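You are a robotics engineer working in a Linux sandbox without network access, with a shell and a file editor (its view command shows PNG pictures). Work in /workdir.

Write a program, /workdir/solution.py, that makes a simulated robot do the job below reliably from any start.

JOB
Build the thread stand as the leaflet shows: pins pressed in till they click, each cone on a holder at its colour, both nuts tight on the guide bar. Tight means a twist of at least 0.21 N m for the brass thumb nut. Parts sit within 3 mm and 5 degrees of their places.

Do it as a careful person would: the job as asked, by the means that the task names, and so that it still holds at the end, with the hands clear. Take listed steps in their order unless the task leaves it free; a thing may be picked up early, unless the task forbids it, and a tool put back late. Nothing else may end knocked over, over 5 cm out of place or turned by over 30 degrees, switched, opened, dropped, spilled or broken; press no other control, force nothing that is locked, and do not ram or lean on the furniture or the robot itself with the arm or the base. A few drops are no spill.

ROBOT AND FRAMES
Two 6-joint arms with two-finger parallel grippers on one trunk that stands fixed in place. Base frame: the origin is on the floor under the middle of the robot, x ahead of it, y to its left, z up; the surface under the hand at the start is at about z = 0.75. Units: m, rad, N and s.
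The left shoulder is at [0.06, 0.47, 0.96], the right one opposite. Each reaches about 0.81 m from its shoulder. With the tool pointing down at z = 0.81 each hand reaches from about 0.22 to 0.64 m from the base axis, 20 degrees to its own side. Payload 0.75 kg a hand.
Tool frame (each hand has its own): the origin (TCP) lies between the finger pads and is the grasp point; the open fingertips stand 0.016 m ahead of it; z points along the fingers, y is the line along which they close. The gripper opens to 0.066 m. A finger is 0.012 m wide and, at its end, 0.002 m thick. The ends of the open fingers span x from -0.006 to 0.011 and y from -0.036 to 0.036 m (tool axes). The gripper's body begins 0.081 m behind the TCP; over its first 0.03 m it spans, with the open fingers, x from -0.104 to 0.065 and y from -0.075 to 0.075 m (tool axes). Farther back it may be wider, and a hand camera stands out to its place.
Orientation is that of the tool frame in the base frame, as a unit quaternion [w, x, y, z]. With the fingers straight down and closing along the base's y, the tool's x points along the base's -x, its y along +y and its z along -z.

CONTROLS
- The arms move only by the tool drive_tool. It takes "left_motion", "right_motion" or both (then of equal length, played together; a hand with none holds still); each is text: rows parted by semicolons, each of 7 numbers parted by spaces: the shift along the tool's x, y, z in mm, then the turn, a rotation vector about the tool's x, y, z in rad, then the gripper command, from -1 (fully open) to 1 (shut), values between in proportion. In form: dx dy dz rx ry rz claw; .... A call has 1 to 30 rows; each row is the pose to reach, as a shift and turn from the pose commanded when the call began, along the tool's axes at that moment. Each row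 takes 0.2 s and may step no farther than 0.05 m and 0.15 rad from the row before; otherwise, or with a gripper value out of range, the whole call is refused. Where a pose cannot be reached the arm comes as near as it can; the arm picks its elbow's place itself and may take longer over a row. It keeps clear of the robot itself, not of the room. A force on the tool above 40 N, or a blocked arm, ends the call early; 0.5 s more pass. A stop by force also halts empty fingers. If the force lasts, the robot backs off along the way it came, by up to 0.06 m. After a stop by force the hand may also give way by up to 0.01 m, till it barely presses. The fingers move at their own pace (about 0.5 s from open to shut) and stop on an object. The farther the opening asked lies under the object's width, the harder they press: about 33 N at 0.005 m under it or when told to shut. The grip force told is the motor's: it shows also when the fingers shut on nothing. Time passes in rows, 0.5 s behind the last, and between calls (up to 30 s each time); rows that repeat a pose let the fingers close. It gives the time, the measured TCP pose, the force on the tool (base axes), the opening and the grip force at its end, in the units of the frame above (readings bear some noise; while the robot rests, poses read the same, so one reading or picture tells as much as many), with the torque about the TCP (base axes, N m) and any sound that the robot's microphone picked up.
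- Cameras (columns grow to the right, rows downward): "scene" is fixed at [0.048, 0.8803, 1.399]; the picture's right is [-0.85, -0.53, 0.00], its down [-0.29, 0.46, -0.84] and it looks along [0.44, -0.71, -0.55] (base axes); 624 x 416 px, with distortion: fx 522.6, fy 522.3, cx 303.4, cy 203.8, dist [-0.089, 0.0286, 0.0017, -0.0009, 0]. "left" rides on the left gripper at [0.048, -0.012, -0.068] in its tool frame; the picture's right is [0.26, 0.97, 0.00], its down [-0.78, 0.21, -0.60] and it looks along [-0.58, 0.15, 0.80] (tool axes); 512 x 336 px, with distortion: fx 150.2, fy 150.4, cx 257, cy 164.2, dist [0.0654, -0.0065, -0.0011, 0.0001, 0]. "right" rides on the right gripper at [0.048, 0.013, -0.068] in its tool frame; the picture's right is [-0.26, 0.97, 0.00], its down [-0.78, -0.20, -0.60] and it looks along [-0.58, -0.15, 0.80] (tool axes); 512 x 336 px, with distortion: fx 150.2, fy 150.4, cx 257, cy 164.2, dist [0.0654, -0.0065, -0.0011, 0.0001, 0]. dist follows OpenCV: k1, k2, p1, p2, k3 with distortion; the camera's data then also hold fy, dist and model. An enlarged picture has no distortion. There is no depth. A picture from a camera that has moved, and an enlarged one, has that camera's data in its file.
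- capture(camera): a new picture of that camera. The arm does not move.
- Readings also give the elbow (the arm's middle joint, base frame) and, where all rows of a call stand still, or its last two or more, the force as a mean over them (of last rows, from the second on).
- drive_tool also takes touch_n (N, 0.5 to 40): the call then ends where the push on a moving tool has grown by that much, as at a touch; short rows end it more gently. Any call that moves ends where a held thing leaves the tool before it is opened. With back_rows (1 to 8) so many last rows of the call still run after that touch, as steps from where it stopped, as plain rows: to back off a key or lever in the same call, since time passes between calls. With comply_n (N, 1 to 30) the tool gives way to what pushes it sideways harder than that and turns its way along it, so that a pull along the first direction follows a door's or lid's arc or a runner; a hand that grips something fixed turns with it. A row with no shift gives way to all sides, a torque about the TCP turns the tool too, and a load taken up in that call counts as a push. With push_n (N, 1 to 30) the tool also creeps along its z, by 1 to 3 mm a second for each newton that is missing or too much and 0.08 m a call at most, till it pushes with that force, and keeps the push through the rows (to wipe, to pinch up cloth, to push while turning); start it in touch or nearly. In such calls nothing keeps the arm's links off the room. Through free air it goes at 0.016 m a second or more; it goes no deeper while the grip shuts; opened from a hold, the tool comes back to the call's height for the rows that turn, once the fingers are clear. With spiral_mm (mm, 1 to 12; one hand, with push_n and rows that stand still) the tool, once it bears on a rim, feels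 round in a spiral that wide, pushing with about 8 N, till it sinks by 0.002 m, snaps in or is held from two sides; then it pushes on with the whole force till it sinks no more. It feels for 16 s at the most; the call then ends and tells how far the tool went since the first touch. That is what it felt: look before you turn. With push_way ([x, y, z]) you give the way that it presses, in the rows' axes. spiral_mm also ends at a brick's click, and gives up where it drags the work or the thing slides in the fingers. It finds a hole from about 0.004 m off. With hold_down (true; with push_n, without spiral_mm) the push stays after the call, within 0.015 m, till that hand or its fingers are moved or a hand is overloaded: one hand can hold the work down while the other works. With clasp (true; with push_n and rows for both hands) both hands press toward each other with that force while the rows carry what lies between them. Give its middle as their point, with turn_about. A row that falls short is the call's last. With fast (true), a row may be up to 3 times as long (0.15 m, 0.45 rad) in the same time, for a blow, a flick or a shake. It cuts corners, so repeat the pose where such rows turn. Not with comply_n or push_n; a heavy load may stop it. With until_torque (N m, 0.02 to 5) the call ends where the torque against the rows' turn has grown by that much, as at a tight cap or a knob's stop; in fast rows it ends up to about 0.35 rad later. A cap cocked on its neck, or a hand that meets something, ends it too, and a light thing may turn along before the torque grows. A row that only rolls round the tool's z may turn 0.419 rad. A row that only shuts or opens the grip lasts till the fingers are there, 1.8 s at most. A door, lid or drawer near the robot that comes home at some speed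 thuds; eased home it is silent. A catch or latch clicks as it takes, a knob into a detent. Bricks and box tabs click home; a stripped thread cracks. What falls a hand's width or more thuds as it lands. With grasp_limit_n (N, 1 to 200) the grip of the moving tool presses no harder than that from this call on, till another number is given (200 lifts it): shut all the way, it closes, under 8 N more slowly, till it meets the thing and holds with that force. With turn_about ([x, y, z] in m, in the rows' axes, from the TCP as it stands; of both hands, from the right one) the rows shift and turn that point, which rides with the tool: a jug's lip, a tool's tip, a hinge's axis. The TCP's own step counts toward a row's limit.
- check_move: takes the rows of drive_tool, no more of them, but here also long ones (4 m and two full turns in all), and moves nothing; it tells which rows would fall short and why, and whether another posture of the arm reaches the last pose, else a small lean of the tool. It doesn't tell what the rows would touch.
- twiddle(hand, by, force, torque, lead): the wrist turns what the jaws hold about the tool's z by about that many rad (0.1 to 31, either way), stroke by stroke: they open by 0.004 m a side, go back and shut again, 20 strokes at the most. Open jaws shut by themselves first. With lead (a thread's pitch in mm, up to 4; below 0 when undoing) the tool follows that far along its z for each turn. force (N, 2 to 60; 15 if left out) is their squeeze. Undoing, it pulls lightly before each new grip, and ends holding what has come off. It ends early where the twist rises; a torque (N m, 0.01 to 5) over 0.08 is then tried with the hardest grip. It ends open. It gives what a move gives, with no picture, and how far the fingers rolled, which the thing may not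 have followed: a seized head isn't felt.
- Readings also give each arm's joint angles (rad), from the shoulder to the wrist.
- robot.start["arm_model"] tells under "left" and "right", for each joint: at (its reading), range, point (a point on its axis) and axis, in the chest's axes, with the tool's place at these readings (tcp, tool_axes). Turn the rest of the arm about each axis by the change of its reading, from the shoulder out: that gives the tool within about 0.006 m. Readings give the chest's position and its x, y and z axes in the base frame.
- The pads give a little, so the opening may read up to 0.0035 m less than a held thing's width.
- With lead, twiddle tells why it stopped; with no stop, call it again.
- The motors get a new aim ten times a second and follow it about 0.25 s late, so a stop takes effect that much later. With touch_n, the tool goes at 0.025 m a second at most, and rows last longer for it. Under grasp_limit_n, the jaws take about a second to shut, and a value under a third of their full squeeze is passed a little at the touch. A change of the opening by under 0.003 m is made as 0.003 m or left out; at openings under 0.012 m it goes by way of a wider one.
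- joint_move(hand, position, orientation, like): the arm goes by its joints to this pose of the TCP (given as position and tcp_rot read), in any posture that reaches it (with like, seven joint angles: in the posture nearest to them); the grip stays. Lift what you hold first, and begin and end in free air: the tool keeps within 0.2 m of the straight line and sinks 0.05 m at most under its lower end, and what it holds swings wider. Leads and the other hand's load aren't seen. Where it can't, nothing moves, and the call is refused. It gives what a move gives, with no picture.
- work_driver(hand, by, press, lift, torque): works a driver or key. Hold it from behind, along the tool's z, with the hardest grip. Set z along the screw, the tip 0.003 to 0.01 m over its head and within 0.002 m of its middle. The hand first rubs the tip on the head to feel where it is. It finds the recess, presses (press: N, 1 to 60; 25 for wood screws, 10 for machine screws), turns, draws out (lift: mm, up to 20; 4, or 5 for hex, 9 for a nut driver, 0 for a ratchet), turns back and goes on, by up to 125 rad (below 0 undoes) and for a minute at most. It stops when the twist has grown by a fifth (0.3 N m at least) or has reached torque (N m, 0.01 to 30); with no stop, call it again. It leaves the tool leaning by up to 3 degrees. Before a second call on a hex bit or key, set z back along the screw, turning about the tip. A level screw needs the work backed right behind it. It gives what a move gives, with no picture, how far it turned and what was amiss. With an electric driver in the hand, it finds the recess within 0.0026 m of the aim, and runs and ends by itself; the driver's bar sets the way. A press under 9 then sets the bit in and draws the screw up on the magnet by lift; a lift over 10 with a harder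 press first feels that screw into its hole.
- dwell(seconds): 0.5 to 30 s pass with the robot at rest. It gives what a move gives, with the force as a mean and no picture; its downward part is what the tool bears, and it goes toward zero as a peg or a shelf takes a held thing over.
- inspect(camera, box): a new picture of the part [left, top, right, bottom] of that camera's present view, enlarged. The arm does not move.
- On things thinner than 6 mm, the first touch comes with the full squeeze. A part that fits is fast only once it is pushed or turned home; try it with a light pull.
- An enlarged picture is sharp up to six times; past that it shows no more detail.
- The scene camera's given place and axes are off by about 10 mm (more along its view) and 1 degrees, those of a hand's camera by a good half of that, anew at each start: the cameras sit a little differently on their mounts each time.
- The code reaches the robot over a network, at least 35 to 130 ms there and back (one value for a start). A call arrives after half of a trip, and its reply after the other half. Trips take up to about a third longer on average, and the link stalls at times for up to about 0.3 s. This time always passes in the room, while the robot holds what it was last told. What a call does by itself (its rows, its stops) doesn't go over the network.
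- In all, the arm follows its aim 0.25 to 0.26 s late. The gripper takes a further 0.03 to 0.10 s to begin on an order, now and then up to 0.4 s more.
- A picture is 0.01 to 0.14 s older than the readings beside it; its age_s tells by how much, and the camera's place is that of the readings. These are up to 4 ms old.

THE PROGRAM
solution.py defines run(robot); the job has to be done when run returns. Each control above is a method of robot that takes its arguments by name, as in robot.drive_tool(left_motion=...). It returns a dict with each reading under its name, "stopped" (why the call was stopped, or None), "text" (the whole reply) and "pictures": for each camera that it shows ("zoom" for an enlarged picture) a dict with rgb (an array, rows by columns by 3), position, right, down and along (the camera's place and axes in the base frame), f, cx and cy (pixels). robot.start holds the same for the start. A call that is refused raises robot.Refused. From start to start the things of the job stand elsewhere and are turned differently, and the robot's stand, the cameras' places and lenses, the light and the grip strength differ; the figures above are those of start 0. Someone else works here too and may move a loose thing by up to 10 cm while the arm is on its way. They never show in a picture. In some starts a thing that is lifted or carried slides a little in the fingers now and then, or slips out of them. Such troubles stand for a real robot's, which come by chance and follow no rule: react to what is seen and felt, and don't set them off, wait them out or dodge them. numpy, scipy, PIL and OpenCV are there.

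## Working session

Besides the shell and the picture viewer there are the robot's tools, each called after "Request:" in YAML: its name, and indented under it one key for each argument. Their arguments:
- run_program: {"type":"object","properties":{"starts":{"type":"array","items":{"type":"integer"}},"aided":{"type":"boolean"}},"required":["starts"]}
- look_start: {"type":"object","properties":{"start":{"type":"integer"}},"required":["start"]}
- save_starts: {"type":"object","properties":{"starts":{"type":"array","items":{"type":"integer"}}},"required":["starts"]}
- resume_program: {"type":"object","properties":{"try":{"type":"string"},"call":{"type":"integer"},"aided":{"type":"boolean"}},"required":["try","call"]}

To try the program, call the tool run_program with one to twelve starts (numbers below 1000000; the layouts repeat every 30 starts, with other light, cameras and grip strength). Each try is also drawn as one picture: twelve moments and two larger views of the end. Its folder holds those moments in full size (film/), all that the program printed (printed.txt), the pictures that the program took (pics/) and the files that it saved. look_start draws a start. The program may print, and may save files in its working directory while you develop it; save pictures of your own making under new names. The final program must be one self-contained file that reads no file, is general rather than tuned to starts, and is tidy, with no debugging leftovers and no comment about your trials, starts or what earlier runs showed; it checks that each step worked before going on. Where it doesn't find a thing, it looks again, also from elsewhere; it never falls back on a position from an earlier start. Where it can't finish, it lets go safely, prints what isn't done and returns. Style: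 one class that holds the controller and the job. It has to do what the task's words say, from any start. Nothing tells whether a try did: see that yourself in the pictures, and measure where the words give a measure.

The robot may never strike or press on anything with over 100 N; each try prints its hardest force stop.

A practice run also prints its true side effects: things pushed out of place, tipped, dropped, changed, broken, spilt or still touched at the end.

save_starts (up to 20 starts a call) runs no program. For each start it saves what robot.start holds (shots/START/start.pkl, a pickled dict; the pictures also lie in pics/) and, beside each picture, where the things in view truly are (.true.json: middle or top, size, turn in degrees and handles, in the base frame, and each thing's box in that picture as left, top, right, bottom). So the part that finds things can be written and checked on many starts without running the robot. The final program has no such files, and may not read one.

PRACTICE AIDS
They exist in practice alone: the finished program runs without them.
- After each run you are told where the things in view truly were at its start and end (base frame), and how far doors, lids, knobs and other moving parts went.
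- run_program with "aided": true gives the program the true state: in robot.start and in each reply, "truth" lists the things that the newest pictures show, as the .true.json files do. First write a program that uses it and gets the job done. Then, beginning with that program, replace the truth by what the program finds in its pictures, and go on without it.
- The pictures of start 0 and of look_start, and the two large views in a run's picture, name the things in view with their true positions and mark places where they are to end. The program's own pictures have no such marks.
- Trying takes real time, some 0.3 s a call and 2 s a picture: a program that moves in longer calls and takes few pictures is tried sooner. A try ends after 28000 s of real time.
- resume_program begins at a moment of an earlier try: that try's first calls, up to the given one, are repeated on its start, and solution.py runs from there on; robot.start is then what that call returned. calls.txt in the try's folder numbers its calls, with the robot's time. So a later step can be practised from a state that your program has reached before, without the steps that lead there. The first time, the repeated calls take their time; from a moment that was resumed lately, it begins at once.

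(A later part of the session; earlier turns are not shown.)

```bash
cd /workdir && cat src/d_handle.py
```

```text
    # ---------------------------------------------------------------- close looks

    def close_view(self, arm, part, guess, margin, span=(0, 1)):
        """A picture of the span of a part's height, as large as it can be."""
        shape = SHAPES[part.kind]
        edge, _ = usable_edges(self.lens(arm), shape, guess, self.balls([part]))
        level = apply(inverse(guess), edge[:, :3])[:, 2] / shape.height
        points = edge[(level > span[0] - 0.01) & (level < span[1] + 0.01), :3]
        return self.zoom(arm, points, margin) if len(points) > 8 else self.view(arm)

    def locate(self, arm, part, spread):
        """Measures where a part lies that is believed to be within about spread of its known pose."""
        view, loose = self.close_view(arm, part, part.pose, 0.004 + 2 * spread), part.kind in ("holder", "cone")
        frame, sink = pose(place=middle_of(part.kind, part.pose)), min(spread, 0.004 if loose else 0.002)
        fits = [fit_shape([view], SHAPES[part.kind], part.pose, frame, (spread, spread, sink, tilt, tilt, tilt + 0.01),
                          self.balls([part])) for tilt in (0.01, 0.1)[:1 + loose]]
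        fit = fits[-1] if fits[-1].share > fits[0].share + 0.05 else fits[0]
        if fit.share < KINDS[part.kind].sure:
            self.lose(part)
            raise Setback(f"a {part.kind} is not where it was")
        part.pose = fit.pose

    def look_in_hand(self, arm, views=None):
        """Measures how the held part lies between the fingers, and returns its pose."""
        part, tool = arm.held, self.tool(arm)
        guess, play, best = tool @ arm.in_hand, KINDS[part.kind].play, None
        views = views or [self.close_view(arm, part, guess, 0.008, (0, 0.6 if part.kind == "mast" else 1))]
        frame = tool @ pose(rotation([0, np.arctan2(arm.in_hand[0, 2], arm.in_hand[2, 2]), 0]))
        for slide, turn in ((0.0015, 1), (0.006, 4)):
            across, along = (0.0015, 0) if part.kind == "mast" else (slide, slide)
            spread = (across, 0.0007, along, play, turn * max(1.5 * play, 0.03), play)
            fit = fit_shape(views, SHAPES[part.kind], guess, frame, spread, self.balls())
            if best is None or fit.share > best.share + 0.06:
                best = fit
            if best.share > 0.75:
                break
        if best.share > 0.45:
            arm.in_hand = inverse(tool) @ best.pose
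        return tool @ arm.in_hand

    def screens(self, arm):
        """The balls that hide things from a hand's camera."""
        if arm.held is None:
            return self.balls()
        return np.vstack([self.balls(), moved_balls(self.tool(arm) @ arm.in_hand, BALLS[arm.held.kind])])

    def see_base(self, arm, near):
        """Takes the base to be where this camera sees it now, and returns the view."""
        view = self.view(arm)
        for doubt in (1, 2.5):
            fit = fit_base(view, flattened(self.base), pose(place=near),
                           doubt * np.array([0.003, 0.003, 0.002, 0.012, 0.012, 0.02]),
                           (10 * doubt, 6 * doubt, 4, 2, 2), self.screens(arm))
            if fit.count > 8 and fit.share > 0.5:
                self.set_base(fit.pose)
                return view
            if fit.tried < 20:
                return view
        self.base_lost = True
        raise Setback("the base is not where it was")

    def see_foot(self, arm, mouth):
        """Measures the held part's foot and the base round a mouth in one close picture."""
        spot, foot = apply(self.base, mouth), self.tool(arm) @ arm.in_hand
        view = self.zoom(arm, np.array([spot, *apply(foot, [(0, 0, 0), (0, 0, 0.04)])]), 0.018)
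        self.look_in_hand(arm, [self.view(arm), view] if arm.held.kind == "mast" else [view])
        fit = fit_base(view, self.base, pose(place=spot), (0.001, 0.001, 0, 0, 0, 0.005), (8, 4, 3), self.screens(arm))
        if fit.count > 5:
            self.set_base(fit.pose)
        return view

    def see_stud(self, arm, tip):
        """Where a stud's tip truly is, in the base's frame."""
        guess = self.base @ pose(place=tip)
        view = self.zoom(arm, apply(guess, [(0, 0, 0), (0, 0, -0.012)]), 0.014)
        held = moved_balls(self.tool(arm) @ arm.in_hand, BALLS["nut"])
        fit = fit_shape([view], SHAPES["stud"], guess, guess, (0.002, 0.002, 0.0003, 0.003, 0.003, 0), held)
        return apply(inverse(self.base), fit.pose[:3, 3]) if fit.share > 0.5 else tip

    # ---------------------------------------------------------------- taking and letting go

    def settle(self, arm, target, within=0.001, tries=2):
        """Moves to a pose, and again if it is not there."""
        for _ in range(tries):
            if np.linalg.norm((self.tool(arm) - target)[:3, 3] * [1, 1, 0.6]) > within:
                self.move(arm, target, step=0.015)

    def hover(self, arm, target, z):
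        """A pose at the height z from which the camera sees what is to be taken at target."""
        back = 0.6 * (z - target[2, 3]) * target[:3, 2] * [1, 1, 0] / target[2, 2]
        return self.raised(arm, shifted(target, back), z)

    def take(self, part, leg):
        """Grasps a part as planned for a leg of its way, and lifts it free."""
        arm, grasp = leg.arm, leg.grasp
        kind, planned, balls = KINDS[part.kind], part.pose, moved_balls(part.pose, BALLS[part.kind])
        low = max((balls[:, 2] + balls[:, 3]).max() + 0.035, (planned @ grasp)[2, 3] + 0.05)
        arm.opening = kind.opening
        self.travel(arm, self.hover(arm, planned @ grasp, max(low, SAFE_HEIGHT + 0.018)))
        self.review(self.view(arm) if part.seat is None else self.see_base(arm, planned[:3, 3]))
        self.locate(arm, part, 0.005)
        if low < SAFE_HEIGHT:
            self.move(arm, self.hover(arm, part.pose @ grasp, low))
            self.locate(arm, part, 0.002)
        if np.abs(to_twist(inverse(planned) @ part.pose) / [1, 1, 1, 12, 12, 12]).max() > 0.016:
            part.pose = settled(part.kind, part.pose)
            raise Setback(f"a {part.kind} lies otherwise than it seemed")
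        target = part.pose @ grasp
        goal = shifted(target, UP * max(0.001 - tips_height(target, kind.opening), 0))
        part.failed_holds.append(target)
        self.move(arm, self.hover(arm, goal, (low + goal[2, 3]) / 2), goal, step=0.02)
        self.settle(arm, goal)
        before = self.tool(arm)
        self.grip(arm, 0)
        if not self.grips(arm, part.kind):
            raise Setback(f"the fingers have missed a {part.kind}")
        rise = kind.rise if part.seat is None else kind.depth + 0.014
        arm.held, part.seat = part, None
        arm.in_hand = shifted(inverse(leg.square), apply(inverse(before), target[:3, 3]) * [1, 0, 1])
        self.move(arm, shifted(self.tool(arm), UP * rise), step=0.012)
        part.failed_holds.pop()
        self.look_in_hand(arm)

    def holding(self, arm, place, above=0.0):
        """The tool's pose that puts the held part at a place, or so far above it."""
        return shifted(place, UP * above) @ inverse(arm.in_hand)

    def let_go(self, arm, opening, rise):
        """Eases off, opens the fingers and draws them up."""
        self.move(arm, self.tool(arm))
        if arm.held is not None:
            arm.held.pose, arm.held = self.tool(arm) @ arm.in_hand, None
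        self.grip(arm, opening)
        self.move(arm, self.hover(arm, self.tool(arm), self.tool(arm)[2, 3] + rise), step=0.02)

    def set_down(self, arm, place):
        """Puts the held part on the table."""
        part = arm.held
        self.travel(arm, self.holding(arm, place, 0.03))
        self.look_in_hand(arm)
        self.move(arm, self.holding(arm, place, 0.005), self.holding(arm, place, -0.002), step=0.008)
        self.let_go(arm, KINDS[part.kind].opening, 0.06)
        part.pose = settled(part.kind, shifted(place, (part.pose - place)[:3, 3] * [1, 1, 0]))
        self.locate(arm, part, 0.003)
        part.pose = settled(part.kind, part.pose)

    # ---------------------------------------------------------------- starting parts into their seats

    def peck(self, arm, target, depth):
        """Lifts the tool a little, brings it over target and lowers it lightly. Returns how far it sank."""
        here, heights = self.tool(arm), np.arange(0.005, -depth - 1e-4, -0.001)
        path = [shifted(here, UP * (target[2, 3] + 0.004 - here[2, 3]))] + [shifted(target, UP * z) for z in heights]
        self.follow(arm, path, pushes=np.r_[np.zeros(len(path) - 2), 1, 2])
        return target[2, 3] - self.tool(arm)[2, 3]

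    def feel_down(self, arm, depth):
        """Lowers the tool a little at a time until it bears on something."""
        start, before = self.tool(arm), 0
        for z in np.arange(0.004, depth, 0.004):
            self.follow(arm, [shifted(start, -UP * (z - 0.002)), shifted(start, -UP * z)])
            sunk = (start - self.tool(arm))[2, 3]
            if z - sunk > 0.003 and sunk - before < 0.002 and (self.force(arm)[2] > 7 or z - sunk > 0.009):
                return
            before = sunk
        raise Setback(f"the {arm.held.kind} meets nothing where it should")

    def enter_pin(self, arm, seat):
        """Pecks at a hole with the held pin, seeing each time by how much it has missed."""
        mouth = shifted(seat, UP * KINDS["pin"].depth)
        self.travel(arm, self.holding(arm, self.base @ mouth, 0.024))
        self.see_base(arm, apply(self.base, mouth[:3, 3]))
        self.see_foot(arm, mouth[:3, 3])
        self.move(arm, self.holding(arm, self.base @ mouth, 0.007))
        self.see_foot(arm, mouth[:3, 3])
        lead = np.zeros(3)
        for attempt in range(14):
            scatter = 0.0003 * SPIRAL[max(attempt - 3, 0)]
            self.peck(arm, shifted(self.holding(arm, self.base @ mouth), lead + scatter), 0.003)
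            eye = self.see_foot(arm, mouth[:3, 3]).pose[:3, 3]
            foot, spot = apply(self.tool(arm), arm.in_hand[:3, 3]), apply(self.base, mouth[:3, 3])
            if foot[2] < spot[2] - 0.0014 and np.linalg.norm((foot - spot)[:2]) < 0.0025:
                return
            lead -= 0.5 * (eye + (foot - eye) * (spot[2] - eye[2]) / (foot[2] - eye[2]) - spot - scatter)
        raise Setback("a pin does not find its hole")

    def enter_over(self, arm, seat):
        """Starts the held holder or cone over a pin, or the held nut over a stud."""
        kind = arm.held.kind
        tip = shifted(seat, UP * KINDS[kind].depth)
        self.travel(arm, self.holding(arm, self.base @ tip, 0.034 if kind == "nut" else 0.014))
        self.see_base(arm, apply(self.base, tip[:3, 3]))
        self.look_in_hand(arm)
        if kind == "nut":
            tip[:3, 3] = self.see_stud(arm, tip[:3, 3])
        self.move(arm, self.holding(arm, self.base @ tip, 0.006), step=0.015)
        for attempt in range(14):
            self.peck(arm, shifted(self.holding(arm, self.base @ tip), 0.0009 * SPIRAL[attempt]), 0.006)
            if (self.look_in_hand(arm) - self.base @ tip)[2, 3] < -0.003:
                return
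        raise Setback(f"a {kind} does not go on")

    def enter_mast(self, arm, seat):
        """Dips one corner of the held mast into a socket, draws it to the walls, and rights the mast."""
        mouth = seat[:3, 3] + UP * KINDS["mast"].depth
        towards = np.sign(apply(inverse(self.base @ pose(place=mouth)), arm.points[1])) * [1, 1, 0]

        def leaning(degrees, short, z):
            rot = rotation(np.cross(UP, towards) * np.radians(degrees))
            foot = mouth + towards * (0.0073 - short / 1000) + UP * z / 1000 - rot @ (towards * 0.007)
            return self.holding(arm, self.base @ pose(rot @ seat[:3, :3], foot))

        def sunk(degrees):
            return leaning(degrees, 0, 0)[2, 3] - self.tool(arm)[2, 3]

        self.travel(arm, leaning(0, 7, 36))
        self.see_base(arm, apply(self.base, mouth))
        for _ in range(4):
            self.see_foot(arm, mouth)
            self.move(arm, leaning(0, 7, 30))
            self.feel_down(arm, 0.06)
            arm.in_hand = arm.in_hand @ pose(place=UP * (leaning(0, 7, 0) - self.tool(arm))[2, 3])
            self.move(arm, leaning(0, 7, 8), leaning(7, 10, 8))
            self.see_foot(arm, mouth)
            self.move(arm, leaning(7, 10, 6))
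            self.follow(arm, [leaning(7, 2.5 + 2 * z, z) for z in (3.5, 3, 2.5, 2)])
            self.see_foot(arm, mouth)
            self.follow(arm, [leaning(7, max(2.5 + 2 * z, -2.4), z) for z in (*np.arange(1, -2.6, -0.5), -3.5, -4.5, -5.5, -6)])
            self.see_foot(arm, mouth)
            if sunk(7) > 0.0012:
                self.follow(arm, [leaning(7 * (1 - t), 2 * t - 1.7, -6 - 6 * t) for t in np.linspace(0.1, 1, 10)])
                if sunk(0) > 0.007:
                    return
            self.move(arm, shifted(self.tool(arm), UP * 0.02), leaning(0, 7, 36))
        raise Setback("a mast does not go into its socket")

    def enter_bar(self, arm, seat):
        """Pecks with the held bar until one of its holes is on a stud, and swings it about that one to the other.

        The bar pivots between the pads, so the tool sinks by half a stud's length with each end that goes on.
        """
        length = KINDS["bar"].depth
        self.travel(arm, self.holding(arm, self.base @ seat, length + 0.02))
        self.look_in_hand(arm)
        in_hand = arm.in_hand

        def ends_on(ends, known):
            along = unit(ends[1] - ends[0])
            level = self.base @ pose(np.c_[along, np.cross(UP, along), UP] @ seat[:3, :3], ends.mean(0)) @ inverse(in_hand)
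            if self.peck(arm, shifted(level, -UP * known * length / 2), 0.006) > 0.003:
                self.feel_down(arm, length + 0.012)
            return round(2 * (level - self.tool(arm))[2, 3] / length - 0.1)

        tips = SEATS["nut"] + UP * KINDS["nut"].depth
        for offset in 0.0013 * SPIRAL:
            ends = tips + offset * [[1, 1, 0], [1, -1, 0]]
            count = ends_on(ends, 0)
            if count > 0:
                break
        if count == 1:
            lying = inverse(self.base) @ self.look_in_hand(arm) @ pose(seat[:3, :3].T)
            high, arm.in_hand = int(lying[2, 0] > 0), in_hand
            for across in (0, 2, -2, 4, -4, 1, -1, 3, -3, 5.5, -5.5, 7, -7):
                if count < 2:
                    ends[high, 1] = tips[high, 1] + across / 1000
                    count = ends_on(ends, 1)
        if count < 2:
            raise Setback("the bar does not go on the studs")

    # ---------------------------------------------------------------- bringing parts home

    def lower(self, arm, seat):
        """Slides the held part down to its seat."""
        if arm.held.kind == "cone":
            self.move(arm, self.holding(arm, self.base @ seat, 0.012), step=0.012)
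            self.see_base(arm, apply(self.base, seat[:3, 3]))
            self.look_in_hand(arm)
            self.settle(arm, self.holding(arm, self.base @ seat, 0.004), 0.0008, 3)
        for beyond in (0.003, 0.008):
            self.move(arm, self.holding(arm, self.base @ seat, -beyond), step=0.008)
            if (self.tool(arm) - self.holding(arm, self.base @ seat))[2, 3] < 0.001 + beyond / 2:
                return
        raise Setback(f"a {arm.held.kind} sticks above its seat")

    def press(self, arm, target, hardest, travel):
        """Pushes down ever harder, steering the tool to stay over target, till it clicks or has sunk by travel."""
        clicks, floor, lead, push = self.clicks, self.tool(arm)[2, 3] - travel, np.zeros(3), 0
        for step in range(int(hardest / 2)):
            off = (self.tool(arm) - target)[:3, 3]
            if self.clicks > clicks or self.tool(arm)[2, 3] < floor:
                break
            lead -= 0.6 * (off * [1, 1, 0] - 0.0006 * SPIRAL[max(step - int(hardest / 4), 0)])
            push += np.clip(hardest - self.force(arm)[2], -4, 4)
            with suppress(Setback):
                self.follow(arm, [shifted(target, lead + UP * off[2])] * 2, pushes=[push] * 2)
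        return self.clicks > clicks

    def upright_hand(self, part, spot, gap, leans):
        """The arm and the turn of its hand that best bring the fingers down on a spot of a part."""
        turns = list(product(np.arange(24) * np.pi / 12, np.radians(leans)))
        tools, costs = np.array([pose(hand_rotation(*turn), spot) for turn in turns]), []
        for arm in self.arms.values():
            change = [np.linalg.norm(rotvec(inverse(self.tool(arm)) @ tool)) for tool in tools]
            costs.append(self.tool_costs(arm, tools, gap, self.balls([part]), 0.035) + 0.3 * np.array(change)
                         + (np.array(turns)[:, 1] / 0.2) ** 2 + arm.parked)
        hand, turn = np.unravel_index(np.argmin(costs), np.shape(costs))
        if np.isinf(costs[hand][turn]):
            raise Unfinished(f"a {part.kind} is out of reach")
        return self.arms[HANDS[hand]], tools[turn, :3, :3]

    def press_pin(self, part):
        """Presses a pin home with the tips of the shut fingers."""
        height = UP * SHAPES["pin"].height
        arm, rot = self.upright_hand(part, apply(part.pose, height) + UP * 0.016, 0, (0, 10, 20, 30))
        tip = rot @ [np.clip(-20 * rot[2, 0], -1, 1) * 0.005, 0, 0.016]
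        clicks, arm.opening, far = self.clicks, 0, arm.parked
        self.travel(arm, pose(rot, apply(part.pose, height) - tip + UP * 0.022))
        if far:
            self.see_base(arm, part.pose[:3, 3])
        self.locate(arm, part, 0.003)
        touch = pose(rot, apply(part.pose, height) - tip)
        self.move(arm, shifted(touch, UP * 0.004), step=0.01)
        self.settle(arm, shifted(touch, UP * 0.004), 0.0015)
        for low, high in ((0, 22), (24, 34)):
            if self.clicks == clicks:
                self.follow(arm, [shifted(touch, -UP * 0.003)] * 7, pushes=np.linspace(low, high, 7))
        self.move(arm, shifted(touch, UP * 0.003), shifted(touch, UP * 0.03), step=0.015)
        part.done = self.clicks > clicks
        if part.done:
            part.pose = self.seat_stop("pin", part.seat).pose

    def twist_tight(self, arm):
        """Turns the gripped nut on in small steps. Returns whether the twist came to TIGHT."""
        self.grip(arm, 0)
        for step in range(14):
            self.roll(arm, 0.045)
            twist = self.reading[arm.hand + "_moment"][2]
            if twist > TIGHT or (step > 3 and twist < 0.07):
                break
        return twist > TIGHT

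    def tighten(self, part):
        """Spins a nut down its stud with a light grip, stroke by stroke, and twists it tight."""
        seat, opening = SEATS["nut"][part.seat], 0.038
        arm, rot = self.upright_hand(part, apply(self.base, seat + UP * 0.025), opening, (0,))
        arm.opening, tight = opening, False
        self.travel(arm, pose(rot, part.pose[:3, 3] + UP * 0.055))
        self.see_base(arm, part.pose[:3, 3])
        self.locate(arm, part, 0.003)
        for _ in range(16):
            self.roll(arm, -2.7 - self.wound(arm))
            self.locate(arm, part, 0.002)
            above = apply(inverse(self.base), part.pose[:3, 3])[2] - seat[2]
            if tight:
                part.done = above < 0.0025
                break
            upright = hand_rotation(tool_angles(self.tool(arm))[0])
            self.settle(arm, pose(upright, part.pose[:3, 3] + UP * 0.0225), 0.0013)
            self.grip(arm, 0, force=7)
            if self.roll(arm, 4.9, until_torque=0.06) or above < 0.0015:
                tight = self.twist_tight(arm)
            self.grip(arm, opening)
        self.move(arm, shifted(self.tool(arm), UP * 0.04))
        self.roll(arm, -self.wound(arm))
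        if not part.done:
            raise Setback("a nut does not come tight on the bar")
```

```bash
cd /workdir && cat src/b_arm.py src/f_job.py src/e_base.py
```

```text
class ThreadStandBuilder:
    """The controller of both arms, and the job."""

    def __init__(self, robot):
        self.robot = robot
        self.reading = robot.start
        self.arms = {hand: self.new_arm(hand) for hand in HANDS}
        self.base, self.base_lost = None, False
        self.parts, self.fixtures = [], []
        self.sightings, self.stations = [], []
        self.free = self.zone = None
        self.clicks = 0

    # ---------------------------------------------------------------- kinematics

    def new_arm(self, hand):
        start = self.robot.start
        model = start["arm_model"][hand]
        chest = pose(square_up(np.array(start["chest axes"]).T), start["chest position"])
        tool = chest @ pose(square_up(np.array(model["tool_axes"]).T), model["tcp"])
        picture = start["pictures"][hand]
        return SimpleNamespace(
            hand=hand, side=1 if hand == "left" else -1, rest_tool=tool,
            rest=np.array(model["at"])[JOINTS], limits=np.array(model["range"])[JOINTS],
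            points=apply(chest, np.array(model["point"])[JOINTS]),
            axes=unit(np.array(model["axis"])[JOINTS]) @ chest[:3, :3].T,
            nominal_mount=inverse(self.read_tool(hand)) @ self.read_camera(picture),
            mount=np.zeros(6), offsets=np.zeros(6), sense=np.zeros(6), aim=None, opening=OPEN,
            white=np.full(3, np.percentile(picture["rgb"].min(2), 97)), held=None, in_hand=None, parked=False)

    def read_tool(self, hand):
        w, x, y, z = self.reading[hand + "_tcp_rot"]
        return pose(Rotation.from_quat([x, y, z, w]).as_matrix(), self.reading[hand + "_position"])

    @staticmethod
    def read_camera(picture):
        axes = np.array([picture["right"], picture["down"], picture["along"]]).T
        return pose(square_up(axes), picture["position"])

    @staticmethod
    def chain(arm, angles):
        """The tool's pose at these joint angles, with a point on each joint's axis, and the axes."""
        rot, place, points, axes = np.eye(3), np.zeros(3), [], []
        for point, axis, turn in zip(arm.points, arm.axes, angles - arm.rest):
            points.append(rot @ point + place)
            axes.append(rot @ axis)
            rot = rot @ rotation(axis * turn)
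            place = points[-1] - rot @ point
        return pose(rot, place) @ arm.rest_tool, np.array(points), np.array(axes)

    def solve(self, arm, target, angles):
        """The joint angles near the given ones that put the tool at target, or None."""
        for _ in range(30):
            tool, points, axes = self.chain(arm, angles)
            error = np.r_[target[:3, 3] - tool[:3, 3], rotvec(target[:3, :3] @ tool[:3, :3].T)]
            if np.abs(error).max() < 2e-6:
                return angles
            jacobian = np.c_[np.cross(axes, tool[:3, 3] - points), axes].T
            step = np.linalg.solve(jacobian.T @ jacobian + 1e-7 * np.eye(6), jacobian.T @ error)
            angles = angles + step * min(1.0, 0.5 / np.abs(step).max())
        return None

    def nearest(self, arm, target, angles):
        """The motors' angles near the given ones that bring the tool as near to target as their ranges let them."""
        low, high = np.maximum(arm.limits[:, 0] + 0.06, [-4, -4, 0.45, -4, -4, -4]), arm.limits[:, 1] - 0.06
        solved = self.solve(arm, target, angles + arm.offsets)
        if solved is not None and ((solved - arm.offsets > low) & (solved - arm.offsets < high)).all():
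            return solved - arm.offsets

        def misses(x):
            return to_twist(inverse(target) @ self.chain(arm, x + arm.offsets)[0]) * [1, 1, 1, 0.03, 0.03, 0.03]

        fit = least_squares(misses, np.clip(angles, low, high), bounds=(low, high))
        if np.linalg.norm(fit.fun) > 0.02:
            raise Setback(f"the {arm.hand} arm does not reach {np.round(target[:3, 3], 3)}")
        return fit.x

    def motor_angles(self, arm, tool=None):
        """The motors' angles, finer than they are read, from a read pose of the tool."""
        coarse = np.array(self.reading[arm.hand + "_joint angles"])[JOINTS]
        fine = self.solve(arm, self.read_tool(arm.hand) if tool is None else tool, coarse)
        return coarse if fine is None else fine

    def tool(self, arm):
        """Where the tool truly is."""
        return self.chain(arm, self.motor_angles(arm) + arm.offsets)[0]

    def lag(self, arm, angles, sense, push=0.0):
        """How far the joints rest from their aims after moving in the given senses, pushing down so hard."""
        tool, points, axes = self.chain(arm, angles)
        weights = [(7.85, (points[1] + points[2]) / 2, 2), (7.85, (points[2] + points[4]) / 2, 3),
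                   (8.83, apply(tool, (0.005, 0, -0.11)), 6), (-push, tool[:3, 3], 6)]
        torque = np.zeros(6)
        for weight, centre, joints in weights:
            torque[:joints] += (axes * np.cross(centre - points, -weight * UP)).sum(1)[:joints]
        return SAG * torque - sense * (FRICTION + LOAD_FRICTION * np.abs(torque))

    # ---------------------------------------------------------------- motion

    def call(self, control, **arguments):
        reply = getattr(self.robot, control)(**arguments)
        if "left_position" in reply:
            self.reading = reply
            self.clicks += "snap" in reply["text"]
        return reply

    def gap(self, arm):
        return self.reading[arm.hand + "_finger_gap"]

    def grips(self, arm, kind):
        return 0.55 * KINDS[kind].width < self.gap(arm) < KINDS[kind].width + 0.011

    def force(self, arm):
        return np.array(self.reading.get(arm.hand + "_mean force") or self.reading[arm.hand + "_ft_force"])

    @staticmethod
    def rows(arm, twists, gap=None):
        claw = 1 - 2 * (arm.opening if gap is None else gap) / OPEN
        text = "; ".join(" ".join(f"{value:.5f}" for value in (*(row[:3] * 1000), *row[3:], claw)) for row in twists)
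        return {arm.hand + "_motion": text}

    def guess_aim(self, arm):
        """Estimates the pose that is commanded from where the joints have come to rest."""
        angles = self.motor_angles(arm)
        arm.aim = self.chain(arm, angles - self.lag(arm, angles, arm.sense))[0]

    def lead(self, arm, path, pushes=None):
        """The poses to command for a path of true poses, leading each joint by its sag and friction."""
        if arm.aim is None:
            self.guess_aim(arm)
        angles, sense, steps = self.motor_angles(arm), arm.sense, []
        for target, push in zip(path, np.zeros(len(path)) if pushes is None else pushes):
            step = self.nearest(arm, target, angles) - angles
            sense = np.clip(sense + step / 0.001, -1, 1)
            angles = angles + step
            steps.append(self.chain(arm, angles - self.lag(arm, angles, sense, push))[0])
        arm.sense = sense
        return steps

    def play(self, arms, aims, **options):
        """Commands a list of poses to each of the arms, in step."""
        queue = list(zip(*aims))
        while queue:
            rows = [np.zeros((len(arms), 6))]
            while queue and len(rows) <= 30:
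                row = np.array([to_twist(inverse(arm.aim) @ aim) for arm, aim in zip(arms, queue[0])])
                if len(rows) > 1 and np.linalg.norm(row[:, 3:], axis=1).max() > 2.8:
                    break
                parts = np.ceil((np.linalg.norm((row - rows[-1]).reshape(-1, 2, 3), axis=2) / [0.049, 0.145]).max())
                rows.append(rows[-1] + (row - rows[-1]) / max(parts, 1))
                if parts <= 1:
                    queue.pop(0)
            motions = {}
            for arm, twists in zip(arms, np.swapaxes(rows[1:], 0, 1)):
                motions.update(self.rows(arm, twists))
                arm.aim = arm.aim @ from_twist(twists[-1])
            reply = self.call("drive_tool", **motions, **options)
            if reply["stopped"] or "out of reach" in reply["text"]:
                for arm in arms:
                    arm.aim = None
                raise Setback(f"a move was cut short: {reply['stopped'] or 'out of reach'}")
            for arm in arms:
                if arm.held is not None and not self.grips(arm, arm.held.kind):
                    raise Setback(f"the {arm.held.kind} has slipped from the fingers")

    def follow(self, arm, path, pushes=None, **options):
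        """Drives through true poses, one a row."""
        self.play([arm], [self.lead(arm, path, pushes)], **options)

    def line(self, start, target, step):
        turn = np.linalg.norm(rotvec(inverse(start) @ target))
        count = int(np.ceil(max(np.linalg.norm(target[:3, 3] - start[:3, 3]) / step, turn / 0.1) - 1e-3))
        return [blend(start, target, t) for t in eased(count + (count > 1))]

    def move(self, arm, *targets, step=0.035, **options):
        """Straight lines through the targets."""
        path = [self.tool(arm)]
        for target in targets:
            path += self.line(path[-1], target, step)
        self.follow(arm, path[1:] or path, **options)
        self.note_rest(arm)

    def note_rest(self, arm):
        """After a move through free air, draws the tracked aim towards what the joints show."""
        if self.force(arm)[2] > 7:
            return
        tracked = arm.aim
        self.guess_aim(arm)
        far = np.abs(to_twist(inverse(tracked) @ arm.aim) / [1, 1, 1, 3, 3, 3]).max() > 0.008
        arm.aim = blend(tracked, arm.aim, 1.0 if far else 0.3)

    def grip(self, arm, gap, force=200):
        """Opens or shuts the fingers to a gap, pressing no harder than force."""
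        arm.opening = gap
        self.call("drive_tool", **self.rows(arm, [np.zeros(6)] * 3), grasp_limit_n=force)

    def wound(self, arm):
        """How far the last joint is turned about the tool's z."""
        return -arm.side * self.motor_angles(arm)[5]

    def roll(self, arm, turn, **options):
        """Turns the last joint alone. Returns whether the turn was stopped."""
        if arm.aim is None:
            self.guess_aim(arm)
        twists = np.linspace(np.zeros(6), [0, 0, 0, 0, 0, turn], int(abs(turn) / 0.4) + 2)[1:]
        reply = self.call("drive_tool", **self.rows(arm, twists), **options)
        arm.aim = self.read_tool(arm.hand) if reply["stopped"] else arm.aim @ from_twist(twists[-1])
        if "out of reach" in reply["text"]:
            arm.aim = None
            raise Setback("the hand cannot turn here")
        return bool(reply["stopped"])

    # ---------------------------------------------------------------- pictures

    def camera(self, arm, angles, offsets=None, mount=None):
        offsets, mount = (arm.offsets, arm.mount) if offsets is None else (offsets, mount)
        return self.chain(arm, angles + offsets)[0] @ from_twist(mount) @ arm.nominal_mount

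    def view_of(self, arm, picture, angles, gap):
        """A picture of a hand's camera with its lens and its true pose."""
        return SimpleNamespace(
            picture=picture, rgb=picture["rgb"].astype(np.float32), f=picture["f"], fy=picture.get("fy", picture["f"]),
            cx=picture["cx"], cy=picture["cy"], dist=np.array(picture.get("dist", np.zeros(5)), float),
            angles=angles, pose=self.camera(arm, angles), tool=self.chain(arm, angles + arm.offsets)[0],
            gap=gap, arm=arm, white=arm.white)

    def lens(self, arm):
        """A hand's camera as it stands now, without taking a picture."""
        return self.view_of(arm, self.robot.start["pictures"][arm.hand], self.motor_angles(arm), self.gap(arm))

    def view(self, arm, box=None):
        """Takes a picture, or an enlarged one of a box in it."""
        if box is None:
            picture = self.robot.capture(camera=arm.hand)["pictures"][arm.hand]
        else:
            picture = self.robot.inspect(camera=arm.hand, box=[int(v) for v in box])["pictures"]["zoom"]
        angles = self.motor_angles(arm, self.read_camera(picture) @ inverse(arm.nominal_mount))
        return self.view_of(arm, picture, angles, self.gap(arm))

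    def zoom(self, arm, points, margin=0.006):
        """A picture enlarged as far as it can be to show the points."""
        lens = self.lens(arm)
        size = np.array(lens.rgb.shape[1::-1], float)
        border = lens.f * margin / np.linalg.norm(points - lens.pose[:3, 3], axis=1)[:, None]
        pixels = project(lens, points)
        low, high = np.clip((pixels - border).min(0), 0, size), np.clip((pixels + border).max(0), 0, size)
        half = size / 2 * max(((high - low) / size).max(), 1 / 6)
        if half[0] > 0.45 * size[0]:
            return self.view(arm)
        middle = np.clip((low + high) / 2, half, size - half)
        return self.view(arm, np.r_[middle - half, middle + half])

    # ---------------------------------------------------------------- the job

    def recover(self):
        """After a setback: notes what the fingers have lost, and lifts the hands clear."""
        for arm in self.arms.values():
            if arm.held is not None and not self.grips(arm, arm.held.kind):
                self.lose(arm.held, self.tool(arm)[:3, 3])
                arm.held = None
            if arm.parked:
                continue
            if arm.held is None:
                self.grip(arm, min(self.gap(arm) + 0.02, OPEN))
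            with suppress(Setback):
                self.move(arm, self.raised(arm, self.tool(arm), min(self.tool(arm)[2, 3] + 0.08, 1.06)), step=0.015)

    def put_away(self, arm):
        """Puts what a hand holds down on a bare spot of the table."""
        room = np.minimum(self.table_room(), 0.06) - 0.05 * np.linalg.norm(GRID - (0.4, 0.25 * arm.side), axis=2)
        place = flat_pose(*GRID.reshape(-1, 2)[room.argmax()], heading(self.tool(arm) @ arm.in_hand))
        self.set_down(arm, place)

    def mount(self, arm, seat, index, final):
        """Puts the held part into a seat, to stay there if final."""
        part = arm.held
        enter = {"pin": self.enter_pin, "mast": self.enter_mast, "bar": self.enter_bar}.get(part.kind, self.enter_over)
        enter(arm, seat)
        clicked = part.kind == "pin" and final and self.press(arm, self.holding(arm, self.base @ seat), 28, 0.014)
        if part.kind not in ("pin", "nut"):
            self.lower(arm, seat)
        self.let_go(arm, KINDS[part.kind].opening, 0.042 if part.kind != "mast" else 0.095)
        part.seat, part.done = index, clicked
        if part.kind in ("pin", "nut"):
            part.pose = self.base @ shifted(seat, UP * (0 if clicked else 0.006))
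        else:
            part.pose = self.base @ seat
            self.see_base(arm, part.pose[:3, 3])
            self.locate(arm, part, 0.002)
            part.done = self.is_home(part) and final

    def is_home(self, part):
        """Whether a part, as it was last seen, sits in its seat."""
        off = inverse(self.seat_stop(part.kind, part.seat).pose) @ part.pose
        aside = 0.0025 if part.kind == "cone" else 0.0045
        return np.linalg.norm(off[:2, 3]) < aside and off[2, 3] < 0.004 and tilt_of(off) < 0.06

    def next_part(self, kind, index):
        """The part that is easiest to bring to a seat."""
        parts = [part for part in self.parts if part.kind == kind and not part.done
                 and (kind != "cone" or part.colour == THREADS[index])]
        put = self.grasp_costs(parts[0], self.seat_stop(kind, index)).min(2)

        def ease(part):
            take = self.grasp_costs(part, SimpleNamespace(pose=part.pose, seat=None)).min(2)
            return part.seat != index, part.seat is None, min((take + put).min(), 20 + take.min())

        return min(parts, key=ease)

    def advance(self, kind, index):
        """Does the next thing towards filling a seat."""
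        part = self.next_part(kind, index)
        if kind == "pin" and part.seat == index:
            return self.press_pin(part)
        if kind == "nut" and part.seat == index:
            return self.tighten(part)
        leg = self.plan_leg(part, self.seat_stop(kind, index))
        if leg is None:
            if kind in ("holder", "cone") and part.seat is None:
                self.lose(part)
            raise Setback(f"a {kind} is out of reach")
        seat = inverse(self.base) @ leg.pose
        if kind == "bar" and leg.seat is not None:
            # Once it is in the hand, the bar hides the base from the camera.
            self.travel(leg.arm, shifted(leg.pose @ leg.square, UP * 0.04))
            self.see_base(leg.arm, leg.pose[:3, 3])
        self.take(part, leg)
        for tries_left in (2, 1, 0):
            try:
                if leg.seat is None:
                    return self.set_down(leg.arm, leg.pose)
                return self.mount(leg.arm, seat, leg.seat, leg.seat == index)
            except Setback:
                self.recover()
                if leg.arm.held is None:
                    return
                if self.base_lost or not tries_left:
                    return self.put_away(leg.arm)

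    def fill(self, kind, index):
        """Fills one seat, putting right what goes wrong on the way."""
        for _ in range(12):
            try:
                if self.base_lost:
                    self.find_base()
                self.find_lost()
                self.advance(kind, index)
            except Setback:
                self.recover()
            if any(part.done and part.kind == kind and part.seat == index for part in self.parts):
                return
        raise Unfinished(f"a {kind} could not be fitted")

    def build(self):
        self.survey()
        self.place_base()
        for kind, seats in SEATS.items():
            side = 1 if kind in ("holder", "cone") else -1
            for index in np.argsort(side * apply(self.base, seats)[:, 1]):
                self.fill(kind, index)
        for arm in self.arms.values():
            self.park(arm)

    # ---------------------------------------------------------------- moving the base within easy reach

    def strain(self, places):
        """How hard the arms have to stretch to build on the base at each of some places (x, y, yaw)."""
        holes, sockets = spots_on(places, HOLES), spots_on(places, SOCKETS)

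        def reaching(spots, easy, width):
            near = (np.maximum(0.255 - spots[..., 0], 0) / 0.02) ** 2
            return [near + (np.maximum(np.linalg.norm(spots - arm.points[1, :2], axis=-1) - easy, 0) / width) ** 2
                    for arm in self.arms.values()]

        total = reaching(sockets.mean(1), 0.53, 0.035)[1]
        for spots, easy, width in ((holes, 0.58, 0.04), (sockets, 0.57, 0.03)):
            left, right = reaching(spots, easy, width)
            total += np.minimum(right, 3 + (left + right).min(1, keepdims=True) + left).sum(1)
        left, right = reaching(holes, 0.57, 0.04)
        total += 2 * np.minimum(left, 1.5 + right).sum(1)
        left, right = reaching(sockets, 0.49, 0.02)
        return total + np.minimum(right, 1 + left).sum(1)

    def best_station(self):
        """The best place for the base that it can be drawn to over the bare table."""
        here, room = np.array([*self.base[:2, 3], heading(self.base)]), self.table_room(["base"])
        outline = box_edge((0, 0, 0), PLATE, (12, 6), margin=0)[:, :3]
        places = np.array([here, *product(np.arange(0.26, 0.47, 0.01), np.arange(-0.16, 0.22, 0.01),
                                          here[2] + np.radians(np.arange(-90, 91, 7.5)))])
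        cost = self.strain(places) + 1.5 * (places - here)[:, 2] ** 2 + 3 * np.linalg.norm((places - here)[:, :2], axis=1)
        cost[1:] += 1 if len(self.stations) == 1 else 3
        cost[1:] += (np.maximum(0.022 - least_room(room, places[1:], outline), 0) / 0.008) ** 2
        cost[1:][spots_on(places[1:], outline)[..., 0].min(1) < 0.19] = np.inf
        for t in np.linspace(0.1, 1, 10):
            wanted = min(least_room(room, here[None], outline)[0] - 0.003 + 0.012 * t, 0.008)
            cost[1:][least_room(room, here + t * (places[1:] - here), outline) < wanted] = np.inf
        for k in np.argsort(cost)[:300:4]:
            holds = None if k == 0 else self.socket_holds(flat_pose(*places[k]))
            if k == 0 or holds is not None:
                return flat_pose(*places[k]), holds
        return self.base, None

    def socket_holds(self, goal):
        """For each arm a hold on a socket that serves all the way of the base to goal, or None."""
        grasps, effort = GRASPS["socket"]
        balls, kind, arms = self.balls(["base"]), KINDS["socket"], list(self.arms.values())
        holds = np.array([pose(place=socket) @ grasps.reshape(-1, 4, 4) for socket in SOCKETS])
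        costs = np.zeros((len(arms), *holds.shape[:2]))
        for (hand, arm), (k, socket) in product(enumerate(arms), enumerate(SOCKETS)):
            way = np.array([blend(self.base, goal, t) @ holds[k] for t in np.linspace(0, 1, 5)])
            cost = self.tool_costs(arm, way.reshape(-1, 4, 4), kind.opening, balls, kind.rise).reshape(5, -1).max(0)
            pull = apply(goal, socket) - apply(self.base, socket)
            costs[hand, k] = cost + np.repeat(effort, kind.spins) + 20 * np.abs(np.cross(way[2, :, :3, 1], pull)[:, 2])
        while True:
            best = costs.min(2)
            total, *sockets = min((best[0, k] + best[1, 1 - k], k, 1 - k) for k in (0, 1))
            if total > 16:
                return None
            chosen = [(hand, k, costs[hand, k].argmin()) for hand, k in enumerate(sockets)]
            for hand, k, hold in chosen:
                if not all(self.clear_of_robot(arms[hand], at @ holds[k, hold], kind.opening) for at in (self.base, goal)):
                    costs[hand, k, hold] = np.inf
                    break
            else:
                return [holds[k, hold] for _, k, hold in chosen]

    def drag_base(self, goal, holds):
        """Draws the base over the table by both sockets."""
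        arms, kind = list(self.arms.values()), KINDS["socket"]
        for arm, hold in zip(arms, holds):
            arm.opening = kind.opening
            self.travel(arm, self.hover(arm, self.base @ hold, SAFE_HEIGHT + 0.018), alone=arm is arms[0])
            self.review(self.see_base(arm, apply(self.base, hold[:3, 3])))
            self.move(arm, self.hover(arm, self.base @ hold, TABLE + 0.085), self.base @ hold, step=0.02)
            self.grip(arm, 0)
            if not self.grips(arm, "socket"):
                raise Setback("the fingers have missed a socket of the base")
        way = self.line(flattened(self.base), shifted(goal, 0.005 * unit((goal - flattened(self.base))[:3, 3])), 0.012)
        self.play(arms, [self.lead(arm, [place @ hold for place in way]) for arm, hold in zip(arms, holds)])
        self.set_base(goal)
        for arm in arms:
            self.let_go(arm, kind.opening, 0.08)

    def find_base(self):
        """Finds the base anew with both cameras."""
        moved = True
        for arm in reversed(self.arms.values()):
            seen = 0
            for outlook in ((0.3, 0.25, 0.94), (-0.7, 0.45, 0.92), (1.2, 0.2, 1.0), (-0.2, 0.1, 1.04), (0.6, 0.5, 1.08)):
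                if seen < 2 and self.sight_base(self.look_at(arm, self.base[:2, 3], *outlook), moved):
                    seen, moved = seen + 1, False
        if moved:
            raise Unfinished("the base is not to be found")
        self.base_lost = False

    def place_base(self):
        """Brings the base to where both arms can build on it."""
        for _ in range(5):
            goal, holds = self.best_station()
            if holds is None:
                return
            try:
                self.drag_base(goal, holds)
            except Setback:
                self.recover()
            self.find_base()
```

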